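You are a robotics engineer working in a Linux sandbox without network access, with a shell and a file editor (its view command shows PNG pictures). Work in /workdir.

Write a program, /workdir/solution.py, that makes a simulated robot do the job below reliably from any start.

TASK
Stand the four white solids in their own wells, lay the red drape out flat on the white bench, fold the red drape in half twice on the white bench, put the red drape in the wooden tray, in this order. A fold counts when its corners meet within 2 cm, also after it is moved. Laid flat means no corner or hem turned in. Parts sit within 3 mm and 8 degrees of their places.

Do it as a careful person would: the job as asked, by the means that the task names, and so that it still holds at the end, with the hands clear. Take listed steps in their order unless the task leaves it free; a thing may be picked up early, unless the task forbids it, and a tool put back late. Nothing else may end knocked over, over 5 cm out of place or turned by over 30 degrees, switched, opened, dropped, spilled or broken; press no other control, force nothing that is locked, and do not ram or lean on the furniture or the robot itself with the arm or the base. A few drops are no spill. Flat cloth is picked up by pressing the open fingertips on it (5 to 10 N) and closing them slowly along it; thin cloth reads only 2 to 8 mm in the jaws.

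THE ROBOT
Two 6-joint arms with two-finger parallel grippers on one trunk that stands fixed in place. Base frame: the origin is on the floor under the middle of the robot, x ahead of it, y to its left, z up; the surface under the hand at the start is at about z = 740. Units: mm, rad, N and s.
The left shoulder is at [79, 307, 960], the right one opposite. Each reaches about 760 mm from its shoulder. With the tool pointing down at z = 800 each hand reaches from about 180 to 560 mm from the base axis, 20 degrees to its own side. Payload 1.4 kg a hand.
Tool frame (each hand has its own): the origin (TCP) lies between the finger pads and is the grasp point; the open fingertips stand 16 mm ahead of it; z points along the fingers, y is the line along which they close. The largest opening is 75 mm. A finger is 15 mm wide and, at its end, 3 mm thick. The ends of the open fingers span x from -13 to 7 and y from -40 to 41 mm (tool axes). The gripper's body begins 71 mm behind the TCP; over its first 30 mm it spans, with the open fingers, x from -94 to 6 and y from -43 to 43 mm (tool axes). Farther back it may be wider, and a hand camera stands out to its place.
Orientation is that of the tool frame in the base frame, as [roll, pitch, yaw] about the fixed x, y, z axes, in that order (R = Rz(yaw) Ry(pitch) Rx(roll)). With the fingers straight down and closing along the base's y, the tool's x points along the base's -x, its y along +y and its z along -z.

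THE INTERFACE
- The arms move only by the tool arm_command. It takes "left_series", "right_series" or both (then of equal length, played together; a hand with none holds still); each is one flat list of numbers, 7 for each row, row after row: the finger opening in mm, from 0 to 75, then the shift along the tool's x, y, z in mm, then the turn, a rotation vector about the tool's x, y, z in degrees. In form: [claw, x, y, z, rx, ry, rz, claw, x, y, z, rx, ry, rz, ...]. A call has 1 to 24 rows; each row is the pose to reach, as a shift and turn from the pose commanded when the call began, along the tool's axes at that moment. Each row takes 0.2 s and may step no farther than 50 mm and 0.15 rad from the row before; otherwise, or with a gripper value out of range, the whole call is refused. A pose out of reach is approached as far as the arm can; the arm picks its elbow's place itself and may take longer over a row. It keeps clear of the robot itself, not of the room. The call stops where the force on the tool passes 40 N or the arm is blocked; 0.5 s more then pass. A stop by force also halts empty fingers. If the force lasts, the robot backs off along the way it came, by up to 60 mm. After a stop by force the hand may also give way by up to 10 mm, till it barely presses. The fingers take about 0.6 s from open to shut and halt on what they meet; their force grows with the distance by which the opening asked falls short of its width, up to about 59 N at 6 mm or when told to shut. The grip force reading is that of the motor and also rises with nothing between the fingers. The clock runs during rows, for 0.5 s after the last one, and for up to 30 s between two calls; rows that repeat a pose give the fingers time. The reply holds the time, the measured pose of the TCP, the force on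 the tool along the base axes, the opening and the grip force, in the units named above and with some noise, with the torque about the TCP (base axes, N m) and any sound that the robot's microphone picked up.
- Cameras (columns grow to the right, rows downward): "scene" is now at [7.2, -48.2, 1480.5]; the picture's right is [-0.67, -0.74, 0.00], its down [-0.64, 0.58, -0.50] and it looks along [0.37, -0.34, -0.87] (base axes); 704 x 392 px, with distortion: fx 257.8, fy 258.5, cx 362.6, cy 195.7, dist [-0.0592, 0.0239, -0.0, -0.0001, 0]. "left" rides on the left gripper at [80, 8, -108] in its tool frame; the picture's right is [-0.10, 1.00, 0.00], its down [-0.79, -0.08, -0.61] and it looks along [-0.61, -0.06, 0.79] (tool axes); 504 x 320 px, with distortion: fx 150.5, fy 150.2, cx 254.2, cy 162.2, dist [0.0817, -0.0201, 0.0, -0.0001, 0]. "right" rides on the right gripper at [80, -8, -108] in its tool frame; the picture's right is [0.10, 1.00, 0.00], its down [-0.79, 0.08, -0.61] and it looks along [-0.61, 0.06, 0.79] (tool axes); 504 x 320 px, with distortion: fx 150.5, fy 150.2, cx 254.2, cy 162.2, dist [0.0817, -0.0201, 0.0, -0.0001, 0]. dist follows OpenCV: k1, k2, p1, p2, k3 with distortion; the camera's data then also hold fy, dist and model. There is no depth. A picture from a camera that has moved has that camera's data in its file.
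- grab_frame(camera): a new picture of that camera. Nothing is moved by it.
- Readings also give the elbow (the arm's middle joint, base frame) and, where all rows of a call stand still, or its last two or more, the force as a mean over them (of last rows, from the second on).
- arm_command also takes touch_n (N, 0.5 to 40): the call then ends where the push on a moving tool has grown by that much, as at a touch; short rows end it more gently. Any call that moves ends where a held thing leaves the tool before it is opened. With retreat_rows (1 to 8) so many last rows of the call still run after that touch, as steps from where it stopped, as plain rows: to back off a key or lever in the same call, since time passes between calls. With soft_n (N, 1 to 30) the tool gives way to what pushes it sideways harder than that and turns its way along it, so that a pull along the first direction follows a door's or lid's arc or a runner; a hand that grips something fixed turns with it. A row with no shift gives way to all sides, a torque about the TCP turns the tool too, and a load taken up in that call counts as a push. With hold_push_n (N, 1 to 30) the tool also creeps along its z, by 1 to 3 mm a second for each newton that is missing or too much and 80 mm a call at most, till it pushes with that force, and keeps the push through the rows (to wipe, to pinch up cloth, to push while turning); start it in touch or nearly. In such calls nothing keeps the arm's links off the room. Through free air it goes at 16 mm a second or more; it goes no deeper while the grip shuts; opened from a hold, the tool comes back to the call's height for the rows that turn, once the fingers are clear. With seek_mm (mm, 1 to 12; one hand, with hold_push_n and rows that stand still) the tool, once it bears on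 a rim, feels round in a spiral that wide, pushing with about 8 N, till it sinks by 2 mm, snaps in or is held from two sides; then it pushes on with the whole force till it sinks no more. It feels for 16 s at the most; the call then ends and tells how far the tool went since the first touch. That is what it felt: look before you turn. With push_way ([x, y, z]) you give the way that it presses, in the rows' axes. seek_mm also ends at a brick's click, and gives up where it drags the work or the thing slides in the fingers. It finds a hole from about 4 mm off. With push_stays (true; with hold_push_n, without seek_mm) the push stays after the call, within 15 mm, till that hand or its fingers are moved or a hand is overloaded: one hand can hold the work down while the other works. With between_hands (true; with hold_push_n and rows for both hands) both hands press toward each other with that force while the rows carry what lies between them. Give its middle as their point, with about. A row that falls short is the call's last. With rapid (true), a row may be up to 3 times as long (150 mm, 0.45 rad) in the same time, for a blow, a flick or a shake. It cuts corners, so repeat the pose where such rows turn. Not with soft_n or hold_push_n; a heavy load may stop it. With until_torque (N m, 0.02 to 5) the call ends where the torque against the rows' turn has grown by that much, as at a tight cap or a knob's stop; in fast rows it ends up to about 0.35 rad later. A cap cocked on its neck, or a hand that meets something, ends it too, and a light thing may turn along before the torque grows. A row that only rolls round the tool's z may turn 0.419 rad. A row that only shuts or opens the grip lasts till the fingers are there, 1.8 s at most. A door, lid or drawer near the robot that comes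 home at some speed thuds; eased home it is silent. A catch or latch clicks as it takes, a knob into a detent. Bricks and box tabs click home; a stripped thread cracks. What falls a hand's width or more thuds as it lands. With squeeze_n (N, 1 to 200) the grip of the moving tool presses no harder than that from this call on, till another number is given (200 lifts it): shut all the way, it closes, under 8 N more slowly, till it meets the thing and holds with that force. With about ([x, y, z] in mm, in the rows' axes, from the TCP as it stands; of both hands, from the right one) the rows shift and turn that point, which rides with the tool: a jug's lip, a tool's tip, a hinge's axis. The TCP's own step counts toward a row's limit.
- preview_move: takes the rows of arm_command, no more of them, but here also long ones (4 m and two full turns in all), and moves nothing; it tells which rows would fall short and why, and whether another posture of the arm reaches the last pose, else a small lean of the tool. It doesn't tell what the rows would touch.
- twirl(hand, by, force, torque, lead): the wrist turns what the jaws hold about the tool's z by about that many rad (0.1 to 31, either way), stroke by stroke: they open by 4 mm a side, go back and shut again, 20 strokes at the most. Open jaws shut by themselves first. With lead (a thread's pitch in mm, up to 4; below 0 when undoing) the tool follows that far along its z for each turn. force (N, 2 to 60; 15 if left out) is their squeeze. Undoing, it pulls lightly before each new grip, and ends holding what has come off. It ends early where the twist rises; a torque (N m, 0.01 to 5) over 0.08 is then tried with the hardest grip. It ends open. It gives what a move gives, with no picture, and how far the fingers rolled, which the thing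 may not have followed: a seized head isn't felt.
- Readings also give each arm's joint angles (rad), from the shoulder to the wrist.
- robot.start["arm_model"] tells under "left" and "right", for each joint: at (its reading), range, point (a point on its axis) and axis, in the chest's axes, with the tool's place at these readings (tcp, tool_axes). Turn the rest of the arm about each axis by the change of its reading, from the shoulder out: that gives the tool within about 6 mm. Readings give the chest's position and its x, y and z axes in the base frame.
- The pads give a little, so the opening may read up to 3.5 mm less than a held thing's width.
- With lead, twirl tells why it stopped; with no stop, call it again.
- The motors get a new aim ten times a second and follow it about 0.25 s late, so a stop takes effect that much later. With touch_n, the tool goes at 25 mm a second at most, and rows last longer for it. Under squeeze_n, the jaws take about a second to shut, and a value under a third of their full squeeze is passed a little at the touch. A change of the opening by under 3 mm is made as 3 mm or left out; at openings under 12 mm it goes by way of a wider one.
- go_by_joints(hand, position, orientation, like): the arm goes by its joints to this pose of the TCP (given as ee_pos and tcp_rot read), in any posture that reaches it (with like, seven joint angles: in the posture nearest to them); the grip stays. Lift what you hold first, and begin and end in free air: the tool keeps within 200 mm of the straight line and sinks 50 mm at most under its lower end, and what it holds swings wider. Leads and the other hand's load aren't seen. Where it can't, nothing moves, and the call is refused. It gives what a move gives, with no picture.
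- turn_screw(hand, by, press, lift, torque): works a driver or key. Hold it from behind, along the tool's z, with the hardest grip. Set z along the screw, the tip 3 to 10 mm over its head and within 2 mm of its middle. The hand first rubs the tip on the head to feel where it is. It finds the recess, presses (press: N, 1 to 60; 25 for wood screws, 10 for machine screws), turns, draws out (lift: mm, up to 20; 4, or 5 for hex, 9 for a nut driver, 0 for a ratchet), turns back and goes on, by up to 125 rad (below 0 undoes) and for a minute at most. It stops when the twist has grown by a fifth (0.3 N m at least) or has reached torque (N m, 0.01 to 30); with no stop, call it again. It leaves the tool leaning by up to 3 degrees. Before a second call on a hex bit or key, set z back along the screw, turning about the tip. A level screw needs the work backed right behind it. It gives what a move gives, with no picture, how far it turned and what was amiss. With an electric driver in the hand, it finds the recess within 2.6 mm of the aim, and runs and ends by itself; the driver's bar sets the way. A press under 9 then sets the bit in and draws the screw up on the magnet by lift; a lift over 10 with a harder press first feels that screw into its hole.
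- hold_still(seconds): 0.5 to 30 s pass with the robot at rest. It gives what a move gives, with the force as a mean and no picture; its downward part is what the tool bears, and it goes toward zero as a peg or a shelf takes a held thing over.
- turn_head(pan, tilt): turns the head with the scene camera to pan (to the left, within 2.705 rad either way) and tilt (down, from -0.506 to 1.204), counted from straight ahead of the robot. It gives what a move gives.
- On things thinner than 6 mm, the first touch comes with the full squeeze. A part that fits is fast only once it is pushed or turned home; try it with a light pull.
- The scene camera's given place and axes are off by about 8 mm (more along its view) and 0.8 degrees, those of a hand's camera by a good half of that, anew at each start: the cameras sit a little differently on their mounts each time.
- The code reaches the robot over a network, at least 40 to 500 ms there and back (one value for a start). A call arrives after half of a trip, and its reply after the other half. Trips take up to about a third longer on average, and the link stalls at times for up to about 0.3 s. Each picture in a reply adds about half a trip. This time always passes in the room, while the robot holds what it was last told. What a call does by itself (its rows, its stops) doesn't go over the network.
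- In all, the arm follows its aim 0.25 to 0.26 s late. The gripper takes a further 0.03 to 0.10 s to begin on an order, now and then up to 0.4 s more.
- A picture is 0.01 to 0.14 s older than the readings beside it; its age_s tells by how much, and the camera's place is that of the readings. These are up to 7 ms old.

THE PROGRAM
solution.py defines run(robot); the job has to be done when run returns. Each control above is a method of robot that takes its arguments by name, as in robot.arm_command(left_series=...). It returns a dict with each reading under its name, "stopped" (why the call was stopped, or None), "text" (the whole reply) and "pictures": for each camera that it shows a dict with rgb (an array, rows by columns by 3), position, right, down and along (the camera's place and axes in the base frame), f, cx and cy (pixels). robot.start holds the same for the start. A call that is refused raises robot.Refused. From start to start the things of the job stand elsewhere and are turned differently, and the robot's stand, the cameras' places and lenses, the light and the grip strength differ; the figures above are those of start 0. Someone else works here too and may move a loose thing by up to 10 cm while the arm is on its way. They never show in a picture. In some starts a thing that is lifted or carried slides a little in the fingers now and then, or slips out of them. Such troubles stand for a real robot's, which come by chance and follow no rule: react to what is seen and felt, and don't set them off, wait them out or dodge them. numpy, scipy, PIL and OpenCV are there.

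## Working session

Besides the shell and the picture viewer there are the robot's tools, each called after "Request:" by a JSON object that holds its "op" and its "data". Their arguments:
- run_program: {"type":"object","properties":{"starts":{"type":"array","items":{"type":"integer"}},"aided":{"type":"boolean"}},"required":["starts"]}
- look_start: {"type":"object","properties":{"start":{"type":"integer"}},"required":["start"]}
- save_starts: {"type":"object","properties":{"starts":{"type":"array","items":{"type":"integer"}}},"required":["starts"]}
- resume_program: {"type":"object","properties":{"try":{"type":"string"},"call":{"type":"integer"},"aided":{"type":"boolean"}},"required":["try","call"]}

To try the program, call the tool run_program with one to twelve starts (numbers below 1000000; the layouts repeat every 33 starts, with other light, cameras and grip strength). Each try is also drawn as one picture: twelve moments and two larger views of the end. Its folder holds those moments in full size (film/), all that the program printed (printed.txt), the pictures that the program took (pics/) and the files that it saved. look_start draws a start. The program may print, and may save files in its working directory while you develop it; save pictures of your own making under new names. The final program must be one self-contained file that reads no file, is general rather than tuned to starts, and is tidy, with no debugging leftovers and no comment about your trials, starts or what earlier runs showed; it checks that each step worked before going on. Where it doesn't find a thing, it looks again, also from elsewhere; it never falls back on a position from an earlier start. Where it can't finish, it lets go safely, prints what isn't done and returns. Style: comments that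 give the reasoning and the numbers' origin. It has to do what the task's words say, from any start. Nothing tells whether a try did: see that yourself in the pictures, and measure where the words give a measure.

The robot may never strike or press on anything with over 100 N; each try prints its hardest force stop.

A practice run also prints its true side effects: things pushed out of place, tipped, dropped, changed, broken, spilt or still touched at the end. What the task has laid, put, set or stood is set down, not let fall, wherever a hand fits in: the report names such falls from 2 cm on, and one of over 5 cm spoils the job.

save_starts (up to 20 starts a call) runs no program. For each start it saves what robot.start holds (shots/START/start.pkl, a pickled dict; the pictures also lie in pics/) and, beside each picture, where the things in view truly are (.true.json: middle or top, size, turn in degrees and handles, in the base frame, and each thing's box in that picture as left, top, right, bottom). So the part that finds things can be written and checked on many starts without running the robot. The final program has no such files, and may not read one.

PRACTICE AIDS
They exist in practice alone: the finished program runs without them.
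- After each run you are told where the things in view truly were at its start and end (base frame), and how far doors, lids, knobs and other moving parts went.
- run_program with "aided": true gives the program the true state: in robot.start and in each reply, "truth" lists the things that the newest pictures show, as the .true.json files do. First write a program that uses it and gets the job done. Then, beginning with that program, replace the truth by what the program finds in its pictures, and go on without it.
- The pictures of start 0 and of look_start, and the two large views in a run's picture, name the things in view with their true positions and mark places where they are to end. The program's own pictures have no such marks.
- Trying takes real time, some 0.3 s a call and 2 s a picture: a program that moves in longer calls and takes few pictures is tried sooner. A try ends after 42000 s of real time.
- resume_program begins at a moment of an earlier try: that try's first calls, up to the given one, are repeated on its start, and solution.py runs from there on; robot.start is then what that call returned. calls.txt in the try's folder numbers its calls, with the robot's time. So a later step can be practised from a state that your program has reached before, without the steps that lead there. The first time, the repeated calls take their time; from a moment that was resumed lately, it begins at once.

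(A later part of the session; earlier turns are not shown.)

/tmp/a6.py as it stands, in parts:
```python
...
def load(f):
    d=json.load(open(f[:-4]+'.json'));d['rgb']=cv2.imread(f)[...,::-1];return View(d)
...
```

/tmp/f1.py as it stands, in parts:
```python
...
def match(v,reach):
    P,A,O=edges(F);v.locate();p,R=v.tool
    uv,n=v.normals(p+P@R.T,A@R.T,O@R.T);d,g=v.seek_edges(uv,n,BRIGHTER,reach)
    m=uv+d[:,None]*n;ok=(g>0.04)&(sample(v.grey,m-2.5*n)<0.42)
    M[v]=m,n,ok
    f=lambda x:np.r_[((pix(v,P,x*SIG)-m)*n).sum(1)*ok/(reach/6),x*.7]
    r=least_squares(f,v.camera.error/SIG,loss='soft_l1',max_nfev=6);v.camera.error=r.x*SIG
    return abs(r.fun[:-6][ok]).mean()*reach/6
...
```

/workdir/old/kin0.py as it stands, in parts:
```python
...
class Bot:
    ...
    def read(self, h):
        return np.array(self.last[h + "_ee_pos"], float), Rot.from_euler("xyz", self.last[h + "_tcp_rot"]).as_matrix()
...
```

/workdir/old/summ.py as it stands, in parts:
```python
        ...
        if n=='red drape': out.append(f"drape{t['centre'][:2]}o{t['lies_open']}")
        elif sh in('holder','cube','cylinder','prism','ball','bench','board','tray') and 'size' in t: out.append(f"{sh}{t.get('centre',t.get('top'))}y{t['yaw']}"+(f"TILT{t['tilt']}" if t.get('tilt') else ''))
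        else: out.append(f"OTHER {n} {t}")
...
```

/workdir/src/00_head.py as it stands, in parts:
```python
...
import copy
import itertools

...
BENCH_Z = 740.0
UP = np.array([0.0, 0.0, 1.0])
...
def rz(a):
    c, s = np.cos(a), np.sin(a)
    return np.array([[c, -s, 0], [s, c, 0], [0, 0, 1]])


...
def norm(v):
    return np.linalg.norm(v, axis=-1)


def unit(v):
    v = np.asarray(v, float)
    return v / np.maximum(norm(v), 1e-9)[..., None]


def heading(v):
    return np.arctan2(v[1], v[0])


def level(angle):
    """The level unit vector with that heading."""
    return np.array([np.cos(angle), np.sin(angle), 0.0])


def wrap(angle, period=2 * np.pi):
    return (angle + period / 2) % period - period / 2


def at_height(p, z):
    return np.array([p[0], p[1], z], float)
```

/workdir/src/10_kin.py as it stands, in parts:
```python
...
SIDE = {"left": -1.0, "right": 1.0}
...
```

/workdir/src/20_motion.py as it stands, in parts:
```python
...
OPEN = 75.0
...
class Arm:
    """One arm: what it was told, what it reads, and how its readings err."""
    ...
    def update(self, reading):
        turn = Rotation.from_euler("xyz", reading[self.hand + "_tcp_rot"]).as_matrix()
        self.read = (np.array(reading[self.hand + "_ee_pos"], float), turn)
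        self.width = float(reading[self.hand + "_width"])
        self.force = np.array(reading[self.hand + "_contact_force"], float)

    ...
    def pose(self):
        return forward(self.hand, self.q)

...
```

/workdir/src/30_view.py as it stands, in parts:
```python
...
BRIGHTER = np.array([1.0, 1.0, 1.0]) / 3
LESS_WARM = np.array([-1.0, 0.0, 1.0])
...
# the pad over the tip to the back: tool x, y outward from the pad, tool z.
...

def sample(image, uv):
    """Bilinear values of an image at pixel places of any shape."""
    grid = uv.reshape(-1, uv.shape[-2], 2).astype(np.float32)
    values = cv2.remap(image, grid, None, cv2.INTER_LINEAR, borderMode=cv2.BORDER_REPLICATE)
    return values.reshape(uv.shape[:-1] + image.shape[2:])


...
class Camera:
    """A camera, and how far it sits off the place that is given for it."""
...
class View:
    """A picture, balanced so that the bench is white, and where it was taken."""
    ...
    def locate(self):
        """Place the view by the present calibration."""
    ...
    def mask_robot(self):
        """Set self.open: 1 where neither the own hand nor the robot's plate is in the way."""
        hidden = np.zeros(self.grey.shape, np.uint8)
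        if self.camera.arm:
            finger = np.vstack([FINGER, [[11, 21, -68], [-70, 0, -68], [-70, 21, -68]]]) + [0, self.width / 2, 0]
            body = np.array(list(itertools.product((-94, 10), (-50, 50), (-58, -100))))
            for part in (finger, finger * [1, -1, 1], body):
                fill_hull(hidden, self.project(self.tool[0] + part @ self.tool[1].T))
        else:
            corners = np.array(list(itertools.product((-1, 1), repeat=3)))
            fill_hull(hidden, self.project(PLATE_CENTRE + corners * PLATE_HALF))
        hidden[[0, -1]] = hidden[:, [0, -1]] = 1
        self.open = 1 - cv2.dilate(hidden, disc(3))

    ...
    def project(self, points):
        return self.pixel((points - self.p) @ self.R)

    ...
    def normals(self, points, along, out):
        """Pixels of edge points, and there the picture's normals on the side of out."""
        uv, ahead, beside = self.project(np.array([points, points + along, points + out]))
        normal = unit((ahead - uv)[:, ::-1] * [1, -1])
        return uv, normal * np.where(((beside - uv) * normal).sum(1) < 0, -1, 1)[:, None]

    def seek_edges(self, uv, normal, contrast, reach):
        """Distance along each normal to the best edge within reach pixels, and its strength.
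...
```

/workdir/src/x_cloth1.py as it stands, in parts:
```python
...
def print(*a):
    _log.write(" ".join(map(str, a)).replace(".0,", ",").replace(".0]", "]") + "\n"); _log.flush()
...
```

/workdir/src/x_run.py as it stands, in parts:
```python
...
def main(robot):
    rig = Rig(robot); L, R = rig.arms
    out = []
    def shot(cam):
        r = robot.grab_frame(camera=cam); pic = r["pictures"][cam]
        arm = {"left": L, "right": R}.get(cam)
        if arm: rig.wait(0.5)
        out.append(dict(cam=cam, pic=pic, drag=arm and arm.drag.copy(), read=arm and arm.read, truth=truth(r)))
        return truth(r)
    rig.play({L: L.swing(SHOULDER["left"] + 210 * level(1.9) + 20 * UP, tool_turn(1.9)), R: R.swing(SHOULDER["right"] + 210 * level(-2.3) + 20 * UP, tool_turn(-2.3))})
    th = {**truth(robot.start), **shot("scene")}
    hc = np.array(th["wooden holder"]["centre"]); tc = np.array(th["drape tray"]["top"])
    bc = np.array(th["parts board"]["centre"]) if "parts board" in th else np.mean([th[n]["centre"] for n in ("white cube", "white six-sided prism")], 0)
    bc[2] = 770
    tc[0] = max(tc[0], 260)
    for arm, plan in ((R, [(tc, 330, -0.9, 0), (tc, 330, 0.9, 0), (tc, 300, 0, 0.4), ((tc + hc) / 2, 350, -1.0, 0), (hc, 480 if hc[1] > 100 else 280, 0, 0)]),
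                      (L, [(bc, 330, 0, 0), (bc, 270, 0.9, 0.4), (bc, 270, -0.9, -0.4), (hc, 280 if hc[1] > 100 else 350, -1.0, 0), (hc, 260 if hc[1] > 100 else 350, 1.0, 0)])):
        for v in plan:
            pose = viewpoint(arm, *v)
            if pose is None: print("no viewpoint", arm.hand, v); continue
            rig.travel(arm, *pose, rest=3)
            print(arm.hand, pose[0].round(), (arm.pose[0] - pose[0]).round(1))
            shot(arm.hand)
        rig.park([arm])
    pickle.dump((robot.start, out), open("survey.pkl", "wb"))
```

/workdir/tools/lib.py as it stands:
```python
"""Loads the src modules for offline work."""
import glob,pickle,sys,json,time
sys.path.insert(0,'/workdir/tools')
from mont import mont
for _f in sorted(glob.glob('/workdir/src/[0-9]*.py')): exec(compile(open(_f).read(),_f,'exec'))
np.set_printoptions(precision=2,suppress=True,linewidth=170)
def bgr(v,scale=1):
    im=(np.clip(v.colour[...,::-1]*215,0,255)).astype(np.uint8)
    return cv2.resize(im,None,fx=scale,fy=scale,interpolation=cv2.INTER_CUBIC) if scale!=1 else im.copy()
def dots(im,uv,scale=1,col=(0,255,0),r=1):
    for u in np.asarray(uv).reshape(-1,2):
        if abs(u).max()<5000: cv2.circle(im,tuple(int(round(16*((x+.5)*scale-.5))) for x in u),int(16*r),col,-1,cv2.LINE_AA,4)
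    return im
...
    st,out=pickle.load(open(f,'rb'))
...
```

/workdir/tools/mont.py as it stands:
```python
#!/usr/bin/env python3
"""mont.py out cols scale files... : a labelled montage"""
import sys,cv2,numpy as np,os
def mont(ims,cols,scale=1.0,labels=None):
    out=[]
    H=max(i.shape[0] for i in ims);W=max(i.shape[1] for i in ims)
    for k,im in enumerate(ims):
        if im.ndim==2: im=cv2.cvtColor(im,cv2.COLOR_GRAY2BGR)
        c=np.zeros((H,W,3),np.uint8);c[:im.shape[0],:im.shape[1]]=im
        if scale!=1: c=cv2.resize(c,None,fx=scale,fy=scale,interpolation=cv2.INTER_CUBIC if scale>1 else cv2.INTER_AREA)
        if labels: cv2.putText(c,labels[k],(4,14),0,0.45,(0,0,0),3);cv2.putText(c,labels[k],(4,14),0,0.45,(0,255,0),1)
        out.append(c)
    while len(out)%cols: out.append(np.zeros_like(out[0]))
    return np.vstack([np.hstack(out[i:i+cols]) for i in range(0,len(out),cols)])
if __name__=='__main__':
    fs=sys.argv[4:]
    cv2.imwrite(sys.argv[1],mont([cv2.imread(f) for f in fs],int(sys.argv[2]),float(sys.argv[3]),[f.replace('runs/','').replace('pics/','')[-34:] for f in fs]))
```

View /workdir/v/a.jpg

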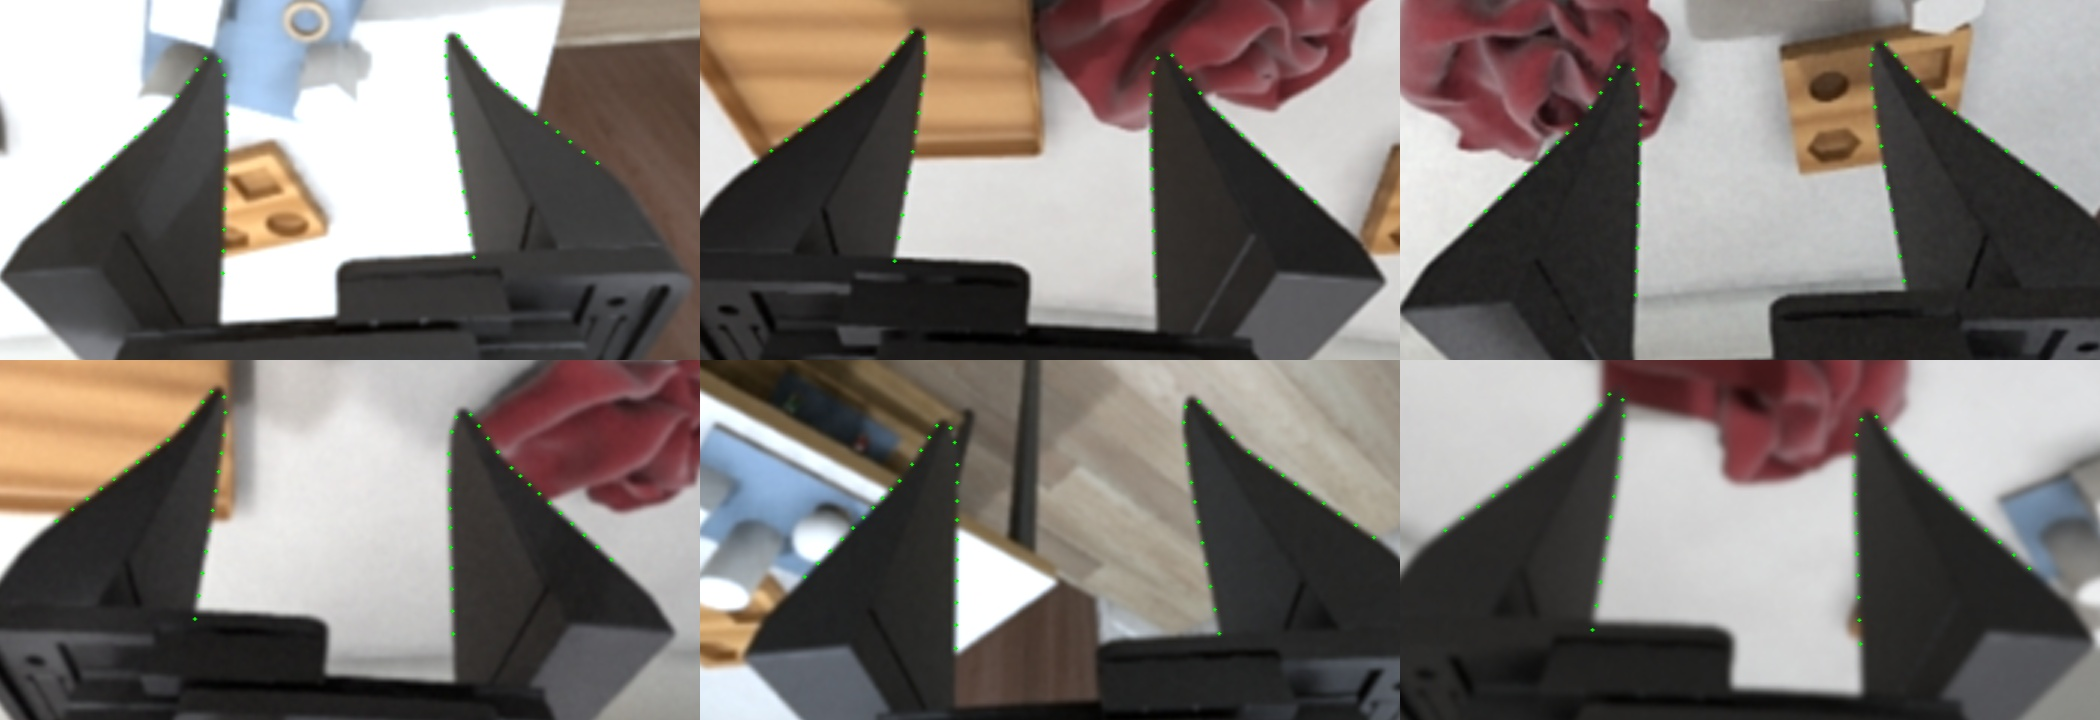

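```bash
cd /workdir && python3 - <<'P'
s=open('src/30_view.py').read()
s=s.replace("""FINGER = np.array([[-70.0, 0.0, -50.0], [-8.0, 0.0, 9.0], [4.0, 0.0, 16.0],
                   [4.0, 2.5, 16.0], [3.0, 7.0, -8.0], [-2.0, 33.0, -55.0]])""","""FINGER = np.array([[-43.9, 0.0, -38.0], [-7.6, 0.0, 16.2], [6.5, 0.0, 16.0],
                   [6.5, 1.8, 16.0], [8.5, 5.6, -14.7], [10.6, 17.8, -50.0]])""")
s=s.replace("[[0, 36, -68], [-80, 36, -68]]","[[11, 21, -68], [-70, 0, -68], [-70, 21, -68]]")
s=s.replace("(-94, 6), (-55, 55), (-62, -100)","(-94, 10), (-50, 50), (-58, -100)")
open('src/30_view.py','w').write(s)
P
cat > src/35_body.py <<'E'
# -------------------------------------------------------------- rigid things

def polygon(sides, across):
    """Corners of a regular polygon; a hexagon has two on its x axis, a square none."""
    angles = 2 * np.pi * (np.arange(sides) + (0.5 if sides == 4 else 0.0)) / sides
    return np.array([level(a) for a in angles]) * across / 2 / np.cos(np.pi / sides)


def rim(corners, count):
    """About count points round a level polygon, with its direction and outward normal there."""
    each = int(np.ceil(count / len(corners)))
    sides = np.roll(corners, -1, 0) - corners
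    parts = 0.05 + 0.9 * (np.arange(each) + 0.5) / each
    points = (corners[:, None] + parts[:, None] * sides[:, None]).reshape(-1, 3)
    along = np.repeat(unit(sides), each, 0)
    return np.array([points, along, np.cross(along, UP)])


class Prism:
    """A regular prism round its own z axis, with its middle at p and turned by R."""

    def __init__(self, name, sides, across, height, detail=24):
        self.name, self.sides, self.across, self.height = name, sides, across, height
        self.round = sides > 6
        self.p, self.R = None, np.eye(3)
        outline = polygon(sides, across)
        self.corners = np.vstack([outline + s * height / 2 * UP for s in (1, -1)])
        self.faces = rim(outline, sides)[2]
        # Edge points, each with its direction and the normals of the faces that meet there.
        table = [(p + s * height / 2 * UP, along, out, s * UP)
                 for s in (1, -1) for p, along, out in zip(*rim(outline, detail))]
        rims = len(table)
        table += [(corner + t * height * UP, UP, self.faces[i], self.faces[i - 1])
                  for i, corner in enumerate(outline) for t in (-0.36, -0.12, 0.12, 0.36)]
        self.table = np.array(table).transpose(1, 0, 2)
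        self.sharp = (np.arange(len(table)) < rims) | (not self.round)

    def at(self, p, R=None):
        """A copy in another pose."""
        other = copy.copy(self)
        other.p, other.R = np.asarray(p, float), self.R if R is None else R
        return other

    def place(self, points):
        return self.p + points @ self.R.T

    @property
    def yaw(self):
        return heading(self.R[:, 0])

    def edges(self, eye, outline_only=False):
        """Points, directions and outward sides, in own axes, of the edges seen from eye."""
        points, along, one, other = self.table
        sight = (eye - self.p) @ self.R - points
        a, b = (sight * one).sum(1) > 0, (sight * other).sum(1) > 0
        seen = (a != b) | (a & self.sharp & (not outline_only))
        return np.array([points, along, one + other])[:, seen]

    def gap(self, points):
        """About how far points lie outside, below zero inside."""
        local = (points - self.p) @ self.R
        side = (local @ self.faces.T).max(-1) - self.across / 2
        end = abs(local[..., 2]) - self.height / 2
        return np.where((side > 0) & (end > 0), np.hypot(side, end), np.maximum(side, end))

    def hides(self, eye, points):
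        """Whether this stands between eye and each of the points."""
        sight = points - eye
        nearest = np.clip((sight @ (self.p - eye)) / (sight ** 2).sum(-1), 0, 1)
        parts = np.minimum(nearest + np.linspace(-30, 30, 7)[:, None] / norm(sight), 1)
        return self.gap(eye + parts[..., None] * sight).min(0) < 2


class Ball(Prism):
    def __init__(self, name, across):
        super().__init__(name, 32, across, across)
        self.corners = np.vstack([polygon(12, 0.966 * across * np.cos(a)) + across / 2 * np.sin(a) * UP
                                  for a in np.linspace(-np.pi / 2, np.pi / 2, 7)])

    def edges(self, eye, outline_only=False):
        sight = (eye - self.p) @ self.R
        axis, sine = unit(sight), min(self.across / 2 / norm(sight), 0.9)
        side = unit(np.cross(axis, np.eye(3)[np.argmin(abs(axis))]))
        out = self.faces[:, :2] @ [side, np.cross(axis, side)]
        points = self.across / 2 * (sine * axis + np.sqrt(1 - sine ** 2) * out)
        return np.array([points, np.cross(axis, out), out])

    def gap(self, points):
        return norm(points - self.p) - self.across / 2


# Sizes of the things, as measured. The wells are given by their place in the
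# holder's own axes and their outline; all but the ball's leave 1 mm a side.
CUBE, HEXAGON = Prism("cube", 4, 44.0, 44.0), Prism("six-sided prism", 6, 44.0, 62.0)
CYLINDER, BALL = Prism("cylinder", 24, 48.0, 70.0), Ball("ball", 48.0)
HOLDER, TRAY = Prism("holder", 4, 150.0, 24.0, 64), Prism("tray", 4, 280.0, 28.0, 96)
BOARD = Prism("board", 4, 155.0, 8.0)
WELLS = {name: (np.array([x, y, HOLDER.height / 2]), polygon(sides, across))
         for name, x, y, sides, across in [
             (CUBE.name, -38, -38, 4, 46.0), (HEXAGON.name, 38, 38, 6, 46.0),
             (CYLINDER.name, -38, 38, 24, 50.0), (BALL.name, 38, -38, 24, 34.0)]}
WELL_RIMS = np.hstack([rim(centre + outline, 24) for centre, outline in WELLS.values()])

# Maps of the bench from above cover this patch of the base frame.
MAP_STEP = 3.0
MAP = np.stack(np.meshgrid(np.arange(-180, 960, MAP_STEP), np.arange(-840, 900, MAP_STEP), [0.0],
                           indexing="ij"), -1)[:, :, 0].astype(np.float32)


def from_above(view, image, z):
    """An image as a map of the plane at height z; zero where that isn't seen."""
    return sample(np.float32(image) * view.open, view.project(MAP + np.float32(z * UP)))


def find_square(shape, inside, around):
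    """Where a square covers the most of one map and the band round it the most of another.

    Gives the shape standing there and the mean of the first map over it.
    """
    best = -np.inf, None, 0.0
    span = np.arange(-0.75 * shape.across - 30, 0.75 * shape.across + 31, MAP_STEP)
    span -= span[len(span) // 2]
    grid = np.stack(np.meshgrid(span, span, indexing="ij"), -1)
    for yaw in np.radians(np.arange(0, 90, 4)):
        beyond = abs(grid @ rz(yaw)[:2, :2]).max(-1) - shape.across / 2
        square = np.float32(beyond < 0)
        cover = cv2.filter2D(inside, -1, square)
        score = cover + cv2.filter2D(around, -1, np.float32(abs(beyond - 13) < 9))
        cell = np.unravel_index(score.argmax(), score.shape)
        if score[cell] > best[0]:
            found = shape.at(at_height(MAP[cell], BENCH_Z + shape.height / 2), rz(yaw))
            best = score[cell], found, cover[cell] / square.sum()
    return best[1:]


def well_contrast(holder, views):
    """How much darker the views are just inside the wells' rims than outside."""
    points, _, out = WELL_RIMS
    total = 0.0
    for view in views:
        uv = view.project(holder.place(np.array([points + 2.5 * out, points - 2.5 * out])))
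        outside, inside = np.log(sample(view.grey, uv) + 0.02)
        seen = sample(np.float32(view.open & view.wood), uv).min(0)
        total += (np.clip(outside - inside, -0.3, 0.3) * seen).sum()
    return total


def with_wells_turned_right(holder, views):
    """The holder's outline is the same every quarter turn; its wells aren't."""
    turned = [holder.at(holder.p, holder.R @ rz(k * np.pi / 2)) for k in range(4)]
    return max(turned, key=lambda h: well_contrast(h, views))
E
cat > src/40_calib.py <<'E'
# --------------------------------------------------------------- calibration
# The joints read up to 3 degrees off and the cameras sit off their mounts.
# Both are solved for together from the edges of the holder, the tray and the
# fingers, seen from several sides. The spreads are those of the specification.

OFFSET_SPREAD = np.radians([0.6, 0.8, 0.8, 2.5, 2.5, 2.5])
HAND_CAMERA_SPREAD = np.array([3.0, 3.0, 5.0, *np.radians([0.4] * 3)])
SCENE_CAMERA_SPREAD = np.array([5.0, 5.0, 9.0, *np.radians([0.7] * 3)])
PLACE_SPREAD = np.array([30.0, 30.0, 0.3])  # of a thing's x, y and yaw before it is fitted


class Match:
    """Edge points of a thing (of the fingers, for None) paired with edges in a view."""

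    def __init__(self, view, thing, edges, contrast, reach, shift=0.0):
        self.view, self.thing = view, thing
        p, R = (thing.p, thing.R) if thing else view.tool
        points, along, out = edges @ R.T
        uv, normal = view.normals(p + points, along, out)
        uv += shift
        distance, strength = view.seek_edges(uv, normal, contrast, reach)
        found = uv + distance[:, None] * normal
        if thing is None:
            good = sample(view.grey, found - 2.5 * normal) < 0.42
        else:
            good = sample(view.open, found) > 0
            if contrast is LESS_WARM:
                good &= sample(np.uint8(view.wood), found - 2.5 * normal) > 0
                good &= sample(np.uint8(view.wood | view.red), found + 3.5 * normal) == 0
            else:
                good &= sample(np.uint8(view.wood), found) > 0
        good &= strength > 0.02
        self.points, self.found, self.normal = edges[0][good], found[good], normal[good]

    def misses(self):
        """Pixels from each point to its edge."""
        p, R = (self.thing.p, self.thing.R) if self.thing else self.view.tool
        return ((self.view.project(p + self.points @ R.T) - self.found) * self.normal).sum(1)


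def finger_edges(width):
    rows = []
    for i, count, out in ((0, 10, -1), (1, 2, -1), (3, 4, 1), (4, 10, 1)):
        side = FINGER[i + 1] - FINGER[i]
        rows += [(FINGER[i] + t * side + [0, width / 2, 0], unit(side), (0, out, 0))
                 for t in (np.arange(count) + 0.7) / (count + 0.4)]
    edges = np.array(rows).transpose(1, 0, 2)
    return np.hstack([edges, edges * [1, -1, 1]])


def wood_matches(view, thing, reach, shift=0.0):
    """Matches of a wooden thing's outline and, once it is nearly in place, of its wells."""
    matches = [Match(view, thing, thing.edges(view.p, True), LESS_WARM, reach, shift)]
    if thing.name == HOLDER.name and reach <= 3:
        matches.append(Match(view, thing, WELL_RIMS, BRIGHTER, reach, shift))
    return matches


def outline_shift(view, thing, span=30):
    """The shift in pixels that lays a wooden thing's outline on the wood in a view."""
    points, along, out = thing.edges(view.p, True) @ thing.R.T
    uv, normal = view.normals(thing.p + points, along, out)
    shifts = np.mgrid[-span:span + 1:1.5, -span:span + 1:1.5].reshape(2, -1).T
    wood = cv2.GaussianBlur(np.float32(view.wood), (0, 0), 1.5)
    other = cv2.GaussianBlur(np.float32(view.open & ~view.wood & ~view.red), (0, 0), 1.5)
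    moved = uv + shifts[:, None]
    score = (sample(wood, moved - 3 * normal) * sample(other, moved + 3 * normal)).mean(1)
    return shifts[np.argmax(score - 0.002 * norm(shifts))]


def adjust(matches, things, cameras, noise):
    """Fit the things' places and the errors of the cameras and their arms to the matches."""
    origins = [(thing.p, thing.R) for thing in things]
    unknowns = [(camera, "error", HAND_CAMERA_SPREAD if camera.arm else SCENE_CAMERA_SPREAD)
                for camera in cameras]
    unknowns += [(camera.arm, "offset", OFFSET_SPREAD) for camera in cameras if camera.arm]
    views = {match.view for match in matches if match.view.camera in cameras}
    # The points of one match share their errors: together they count as 12 at most.
    weights = np.concatenate([np.full(len(m.points), min(1, (12 / max(len(m.points), 1)) ** 0.5))
                              for m in matches])

    def residuals(x):
        for (owner, name, spread), values in zip(unknowns, x[3 * len(things):].reshape(-1, 6)):
            setattr(owner, name, values * spread)
        for thing, (p, R), (dx, dy, turn) in zip(things, origins, x.reshape(-1, 3) * PLACE_SPREAD):
            thing.p, thing.R = p + [dx, dy, 0], R @ rz(turn)
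        for view in views:
            view.locate()
        misses = np.concatenate([match.misses() for match in matches]) / noise
        return np.concatenate([weights * np.sign(misses) * np.sqrt(2 * np.log1p(misses ** 2 / 2)), x])

    start = np.concatenate([np.zeros(3 * len(things))]
                           + [getattr(owner, name) / spread for owner, name, spread in unknowns])
    residuals(least_squares(residuals, start, method="lm", ftol=1e-3, diff_step=None).x)


def calibrate(views, things):
    """Solve for the errors of all cameras and arms and for the places of the wooden things."""
    cameras = list({view.camera.name: view.camera for view in views}.values())
    hand_views = [view for view in views if view.camera.arm]

    def fingers(reach):
        return [Match(view, None, finger_edges(min(view.width, OPEN)), BRIGHTER, reach)
                for view in hand_views]

    for reach in (16, 8, 4):
        adjust(fingers(reach), [], cameras, reach / 6)
    near = [(view, thing) for view in views for thing in things
            if not view.camera.arm or norm(thing.p - view.p) < 520]
    for reach in (5, 6, 4, 3, 2, 2):
        matches = fingers(3)
        for view, thing in near:
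            shift = outline_shift(view, thing) if reach == 5 and view.camera.arm else 0.0
            matches += wood_matches(view, thing, reach, shift)
        matches = [match for match in matches if len(match.points) >= 15]
        adjust(matches, things, cameras, 6.0 if reach == 5 else reach / 5)
    return matches
E
sed -i 's/^import itertools/import copy\nimport itertools/' src/00_head.py
cat >> tools/lib.py <<'E'
def load_survey(f):
    st,out=pickle.load(open(f,'rb'))
    arms={h:Arm(h,st) for h in SIDE};cams={h:Camera(h,st,arms.get(h)) for h in ('scene','left','right')}
    V=[];T={t['name']:t for t in st['truth']}
    for o in out:
        if o['cam'] in arms: arms[o['cam']].drag=o['drag'];arms[o['cam']].width=75
        V.append(View(cams[o['cam']],o['pic']));T.update(o['truth'])
    return V,T,arms,cams
E
cat > /tmp/c1.py <<'E'
exec(open('/workdir/tools/lib.py').read())
ims=[];OUT={}
for f in sorted(glob.glob('runs/01[23]_*/survey.pkl')):
    t0=time.time();V,T,arms,cams=load_survey(f);v=V[0]
    wood,white=from_above(v,v.wood,755),from_above(v,v.white&(v.grey>.45),755)
    H,ch=find_square(HOLDER,wood-white,white-2*wood)
    wood[H.gap(MAP+755*UP)<30]=0
    Y,cy=find_square(TRAY,wood-.5*white,-wood)
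    H=with_wells_turned_right(H,[v])
    def err(b,n): t=T[n];return np.r_[(b.p-t['centre'])[:2],np.degrees(wrap(b.yaw-np.radians(t['yaw']),np.pi/2*(4 if b is H else 1)))]
    e0=err(H,'wooden holder'),err(Y,'wooden tray');t1=time.time()
    M=calibrate(V,[H,Y])
    print(f[9:17],'%.2f %.2f'%(ch,cy),*e0,'->',err(H,'wooden holder'),err(Y,'wooden tray'),'t %.1f %.1f'%(t1-t0,time.time()-t1))
    print('    ',*[np.degrees(a.offset) for a in arms.values()],cams['scene'].error*[1,1,1,57,57,57],np.percentile([np.median(abs(m.misses())) for m in M if m.thing],[50,90,100]))
    OUT[f]=(V,T,H,Y)
    if len(sys.argv)>1 and sys.argv[1] in f:
        for v in V:
            im=bgr(v,2)
            for m in M:
                if m.view is v and m.thing: dots(im,m.found,2,(0,0,255));dots(im,v.project(m.thing.place(m.points)),2)
            ims.append(im[:400,100:900] if v.camera.arm else im[150:550,300:1100])
if ims: cv2.imwrite('v/a.jpg',mont(ims,3,.8))
pickle.dump(OUT,open('/tmp/cal.pkl','wb'))
E
python3 /tmp/c1.py start30
```

```text
start12/ 0.97 0.26 [ 5. -5.  2.] [ 12. -14.  -1.] -> [16.71  1.54  0.82] [ 9.28 -2.72  0.88] t 0.7 1.1
     [-1.06  0.51 -0.52 -1.57 -1.23  0.91] [-0.18  0.7  -1.84 -1.21 -0.15 -2.6 ] [ 0.67 -1.48 -9.85 -0.05 -0.42  0.52] [0.34 0.53 0.76]
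start24/ 0.98 0.13 [-11.  -7.  -2.] [ -3. -10.   1.] -> [18.31 -3.21 -0.14] [ 8.45 -1.92 -0.45] t 0.7 1.0
     [ 0.27  0.98 -1.18 -2.18  1.53  1.36] [-0.22  0.41 -1.16 -1.94  1.35  3.78] [-6.23 -3.53 -5.16  0.32 -0.58  0.37] [0.3  0.71 0.94]
start30/ 0.97 0.28 [16. -8.  1.] [  1. -18.   1.] -> [ -0.31 -14.58  -1.15] [-14.66 -10.68  -1.18] t 0.7 1.1
     [ 1.48 -0.09  0.73 -2.67 -0.1  -2.18] [-1.4   0.63 -1.52  2.89  0.45 -5.63] [ 3.81  1.61 -4.03 -0.56  0.55  0.9 ] [0.28 0.74 1.25]
start1/s 0.96 0.90 [  8. -11.  -2.] [  4. -11.  -1.] -> [14.02 10.94  0.23] [ 2.91 -2.14 -0.74] t 0.7 1.1
     [-0.24  0.48 -1.31 -2.28 -0.2  -3.06] [-0.89  1.77 -2.67  1.   -0.68 -2.96] [ -2.44  -2.33 -11.29   0.09  -0.6    0.09] [0.23 0.36 0.82]
start11/ 1.00 1.00 [16.  7. -1.] [ 17. -11.   0.] -> [13.57 20.43  1.71] [17.3   8.16  0.38] t 0.7 1.2
     [-1.48  1.12 -2.37 -3.4   0.95  0.33] [-0.06  2.42 -3.73 -2.32 -1.15  4.55] [-0.25 -1.64  9.11  0.23 -0.69 -0.43] [0.26 0.42 0.54]
start17/ 0.99 0.99 [18. -7.  2.] [ 17. -15.  -2.] -> [-9.31 22.97  1.11] [-2.54  6.57  0.72] t 0.7 1.1
     [-0.64  1.23 -1.78  3.22  2.91 -2.75] [ 1.2   1.31 -2.25  1.58  0.61  2.57] [ -6.76   2.56 -15.07  -0.92  -1.23  -0.69] [0.22 0.33 0.4 ]
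start18/ 0.98 0.96 [-7.  3. -2.] [1. 6. 2.] -> [10.85  3.8  -0.78] [-8.48 -6.98 -0.95] t 0.7 1.1
     [-0.3   0.24 -1.34 -0.85 -0.7   2.69] [-1.15  1.38 -1.84  3.3   0.46 -1.81] [  3.61   3.15 -25.86   0.21   0.44   1.55] [0.31 0.44 0.5 ]
start2/s 0.97 0.77 [15. 11.  2.] [18.  7. -1.] -> [-11.02  18.03   0.  ] [1.08 8.75 0.82] t 0.7 0.9
     [ 0.    1.59 -0.92  3.36  1.13 -3.06] [ 0.94  0.15 -0.93 -0.73  1.48  1.24] [ -0.26   3.34 -13.13  -0.71  -0.38  -0.66] [0.32 0.42 0.45]
start27/ 0.99 0.96 [-6. 13.  2.] [-1. 12.  2.] -> [-8.29 11.   -0.55] [-10.82   2.79   0.26] t 0.7 1.0
     [ 0.47  2.24 -2.9   5.38  1.11  2.74] [ 0.38  0.16 -0.74  2.85  1.08  0.25] [  4.03   4.22 -18.96  -0.12   0.35   0.24] [0.27 0.38 0.49]
start32/ 0.98 0.95 [-16.  -3.   0.] [-6.  2. -1.] -> [11.7  -0.63 -0.41] [-8.72 -7.48 -1.14] t 0.7 1.1
     [-0.33  0.76 -1.87 -0.68 -1.29  2.57] [-1.04  0.87 -1.31  3.08  0.61 -2.56] [ -0.41  -2.04 -18.68   0.5    0.46   1.53] [0.23 0.42 0.63]
start9/s 0.96 0.93 [ 6. -3.  1.] [ 5.  3. -1.] -> [-2.57 16.95  1.43] [2.88 7.67 1.51] t 0.7 1.1
     [-0.93  0.13 -0.5   0.53  1.74 -2.92] [ 0.51  1.68 -2.9   0.18 -0.81 -1.21] [  3.01   4.2  -22.96   0.07  -0.69  -1.06] [0.3  0.43 0.59]
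```

```bash
cd /workdir && sed -i 's/^for f in sorted(glob.glob(.runs\/01\[23\]_\*\/survey.pkl.)):/for f in [f for f in sorted(glob.glob("runs\/01[23]_*\/survey.pkl")) if len(sys.argv)<3 or sys.argv[1] in f]:/; s/^pickle.dump/if len(sys.argv)<3: pickle.dump/' /tmp/c1.py && python3 /tmp/c1.py start11 only
```

```text
start11/ 1.00 1.00 [16.  7. -1.] [ 17. -11.   0.] -> [13.57 20.43  1.71] [17.3   8.16  0.38] t 0.8 1.3
     [-1.48  1.12 -2.37 -3.4   0.95  0.33] [-0.06  2.42 -3.73 -2.32 -1.15  4.55] [-0.25 -1.64  9.11  0.23 -0.69 -0.43] [0.26 0.42 0.54]
```

View /workdir/v/a.jpg

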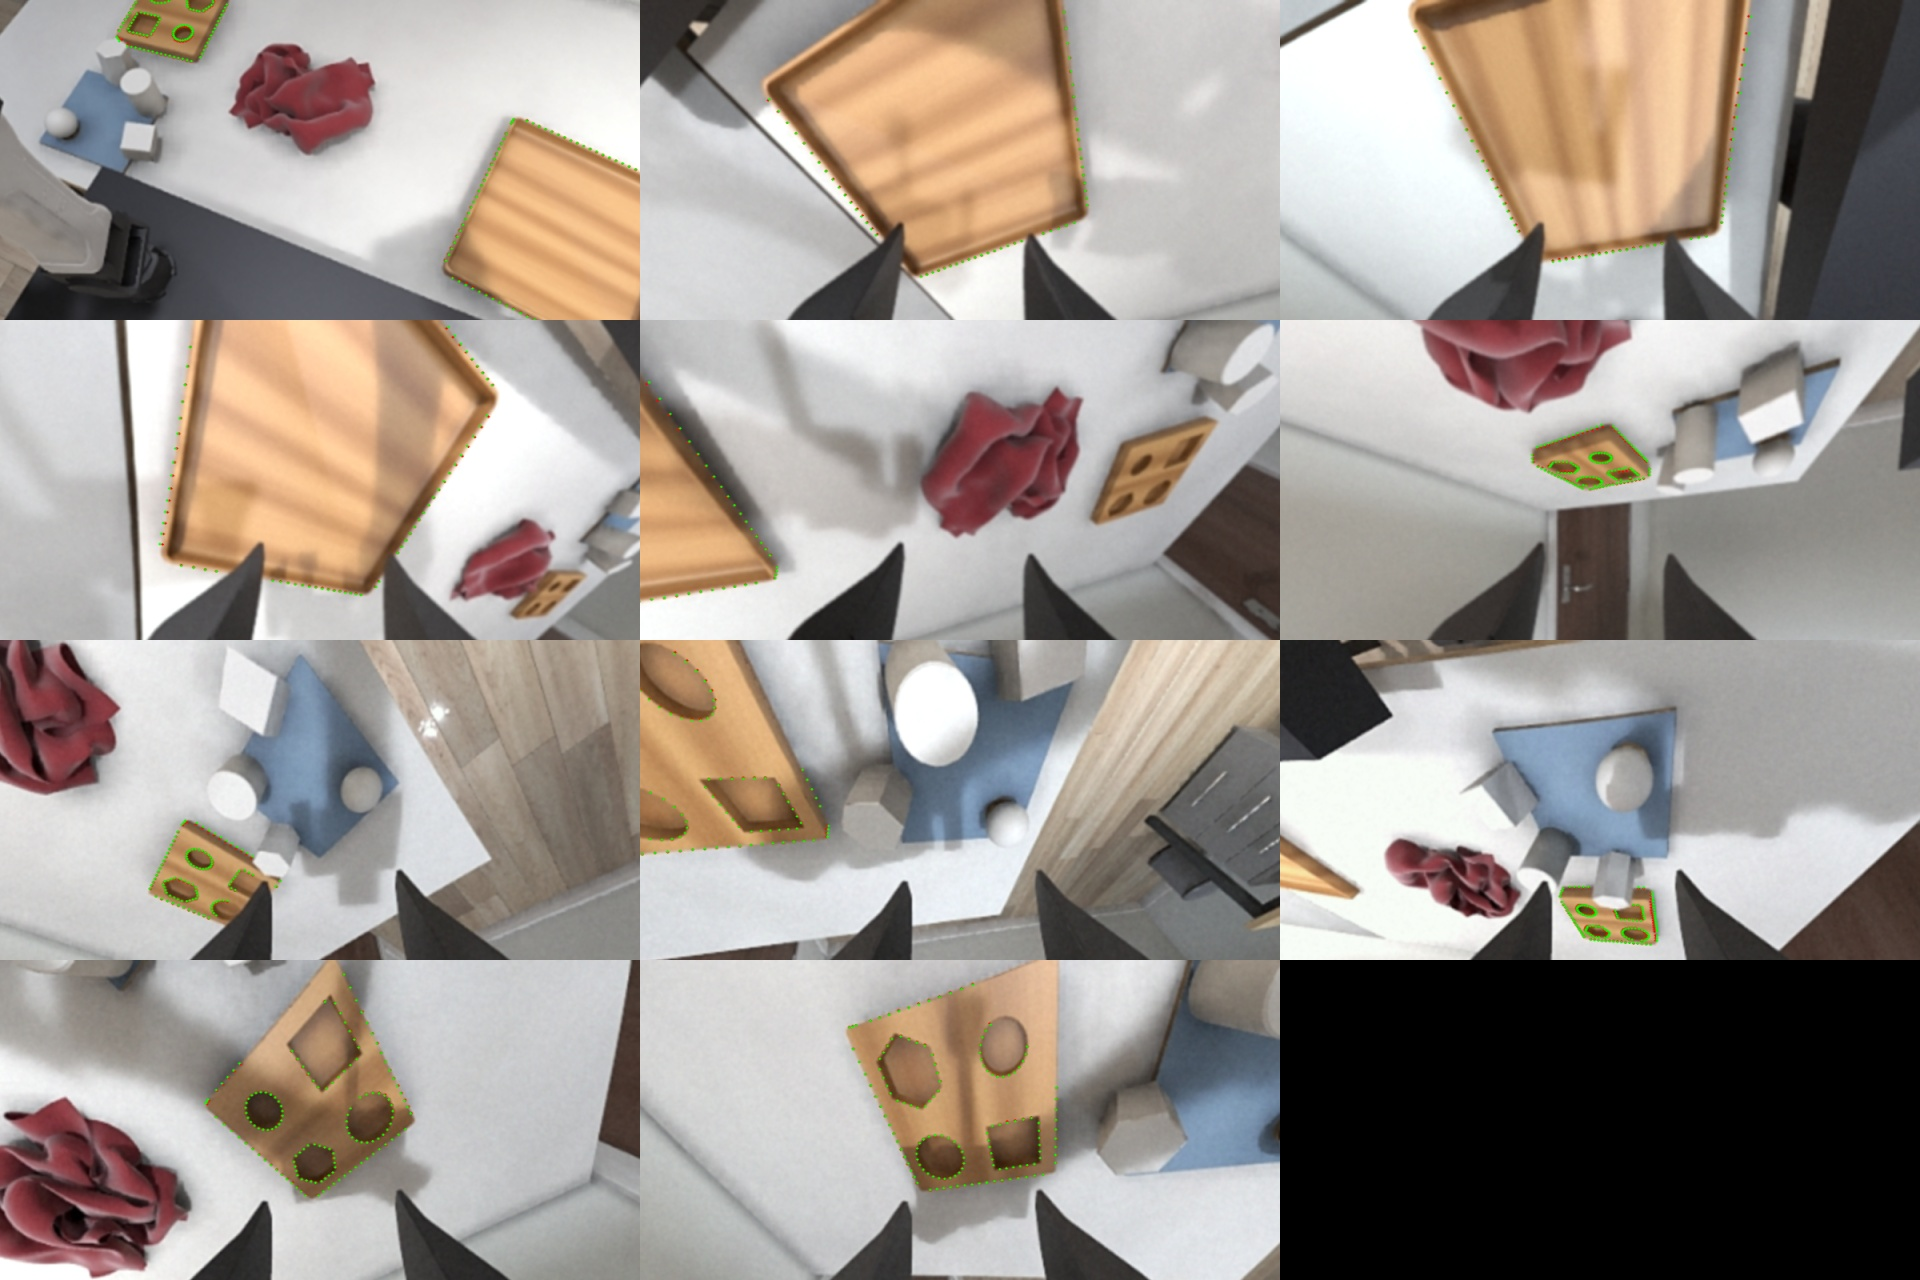

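```bash
cd /workdir && cat > /tmp/c2.py <<'E'
exec(open('/workdir/tools/lib.py').read())
OUT=pickle.load(open('/tmp/cal.pkl','rb'))
for f,(V,T,H,Y) in list(OUT.items())[2:9]:
    s=f[9:17]
    for cam in ('scene','left','right'):
        v=[v for v in V if v.camera.name==cam][0]
        # chromatic aberration: radial shift of R and B against G at grey edges
        g=v.colour[...,1];gx,gy=np.gradient(g,axis=1),np.gradient(g,axis=0);yy,xx=np.indices(g.shape);d=gx*(xx-v.centre[0])+gy*(yy-v.centre[1])
        c=cv2.GaussianBlur(v.colour,(0,0),3);ok=(np.hypot(gx,gy)>.04)&(abs(c[...,0]-c[...,2])<.04)
        o=[np.linalg.lstsq(np.c_[d[ok]/100,g[ok],np.ones(ok.sum())],v.colour[...,k][ok],rcond=None)[0][0] for k in (0,2)]
        D=[]
        for v in V:
            if v.camera.name!=cam: continue
            for th in (H,Y):
                e=th.edges(v.p,True);m=Match(v,th,e,LESS_WARM,2)
                if len(m.points)<15: continue
                r=[v.seek_edges(m.found,m.normal,c,2) for c in np.eye(3)[1:]];k=r[0][1]>.04
                D+=list(np.array([r[0][0],r[1][0]]).T[k])
        s+=' | %s CA %s G,B-chroma %s'%(cam[0],np.array(o),np.median(D,0))
    print(s)
E
python3 /tmp/c2.py
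```

```text
start30/ | s CA [0.   0.02] G,B-chroma [0.04 0.04] | l CA [0.   0.01] G,B-chroma [0.11 0.09] | r CA [-0.02 -0.  ] G,B-chroma [0.13 0.08]
start1/s | s CA [ 0.   -0.01] G,B-chroma [0.06 0.05] | l CA [0. 0.] G,B-chroma [0.2  0.12] | r CA [-0.01  0.02] G,B-chroma [-0.13 -0.08]
start11/ | s CA [-0.    0.01] G,B-chroma [0.06 0.06] | l CA [-0.   -0.01] G,B-chroma [0.04 0.04] | r CA [-0.    0.01] G,B-chroma [-0.02 -0.03]
start17/ | s CA [-0.    0.01] G,B-chroma [0.24 0.2 ] | l CA [-0.01  0.01] G,B-chroma [0.13 0.09] | r CA [-0.01  0.01] G,B-chroma [0.02 0.02]
start18/ | s CA [ 0. -0.] G,B-chroma [0.07 0.05] | l CA [-0.    0.01] G,B-chroma [0.24 0.14] | r CA [-0. -0.] G,B-chroma [0.01 0.01]
start2/s | s CA [-0.    0.01] G,B-chroma [0.04 0.  ] | l CA [-0.    0.01] G,B-chroma [0.23 0.16] | r CA [-0.02  0.01] G,B-chroma [-0.62 -0.5 ]
start27/ | s CA [-0. -0.] G,B-chroma [0.02 0.02] | l CA [-0.02  0.  ] G,B-chroma [0.22 0.14] | r CA [-0.01  0.  ] G,B-chroma [-0.24 -0.19]
```

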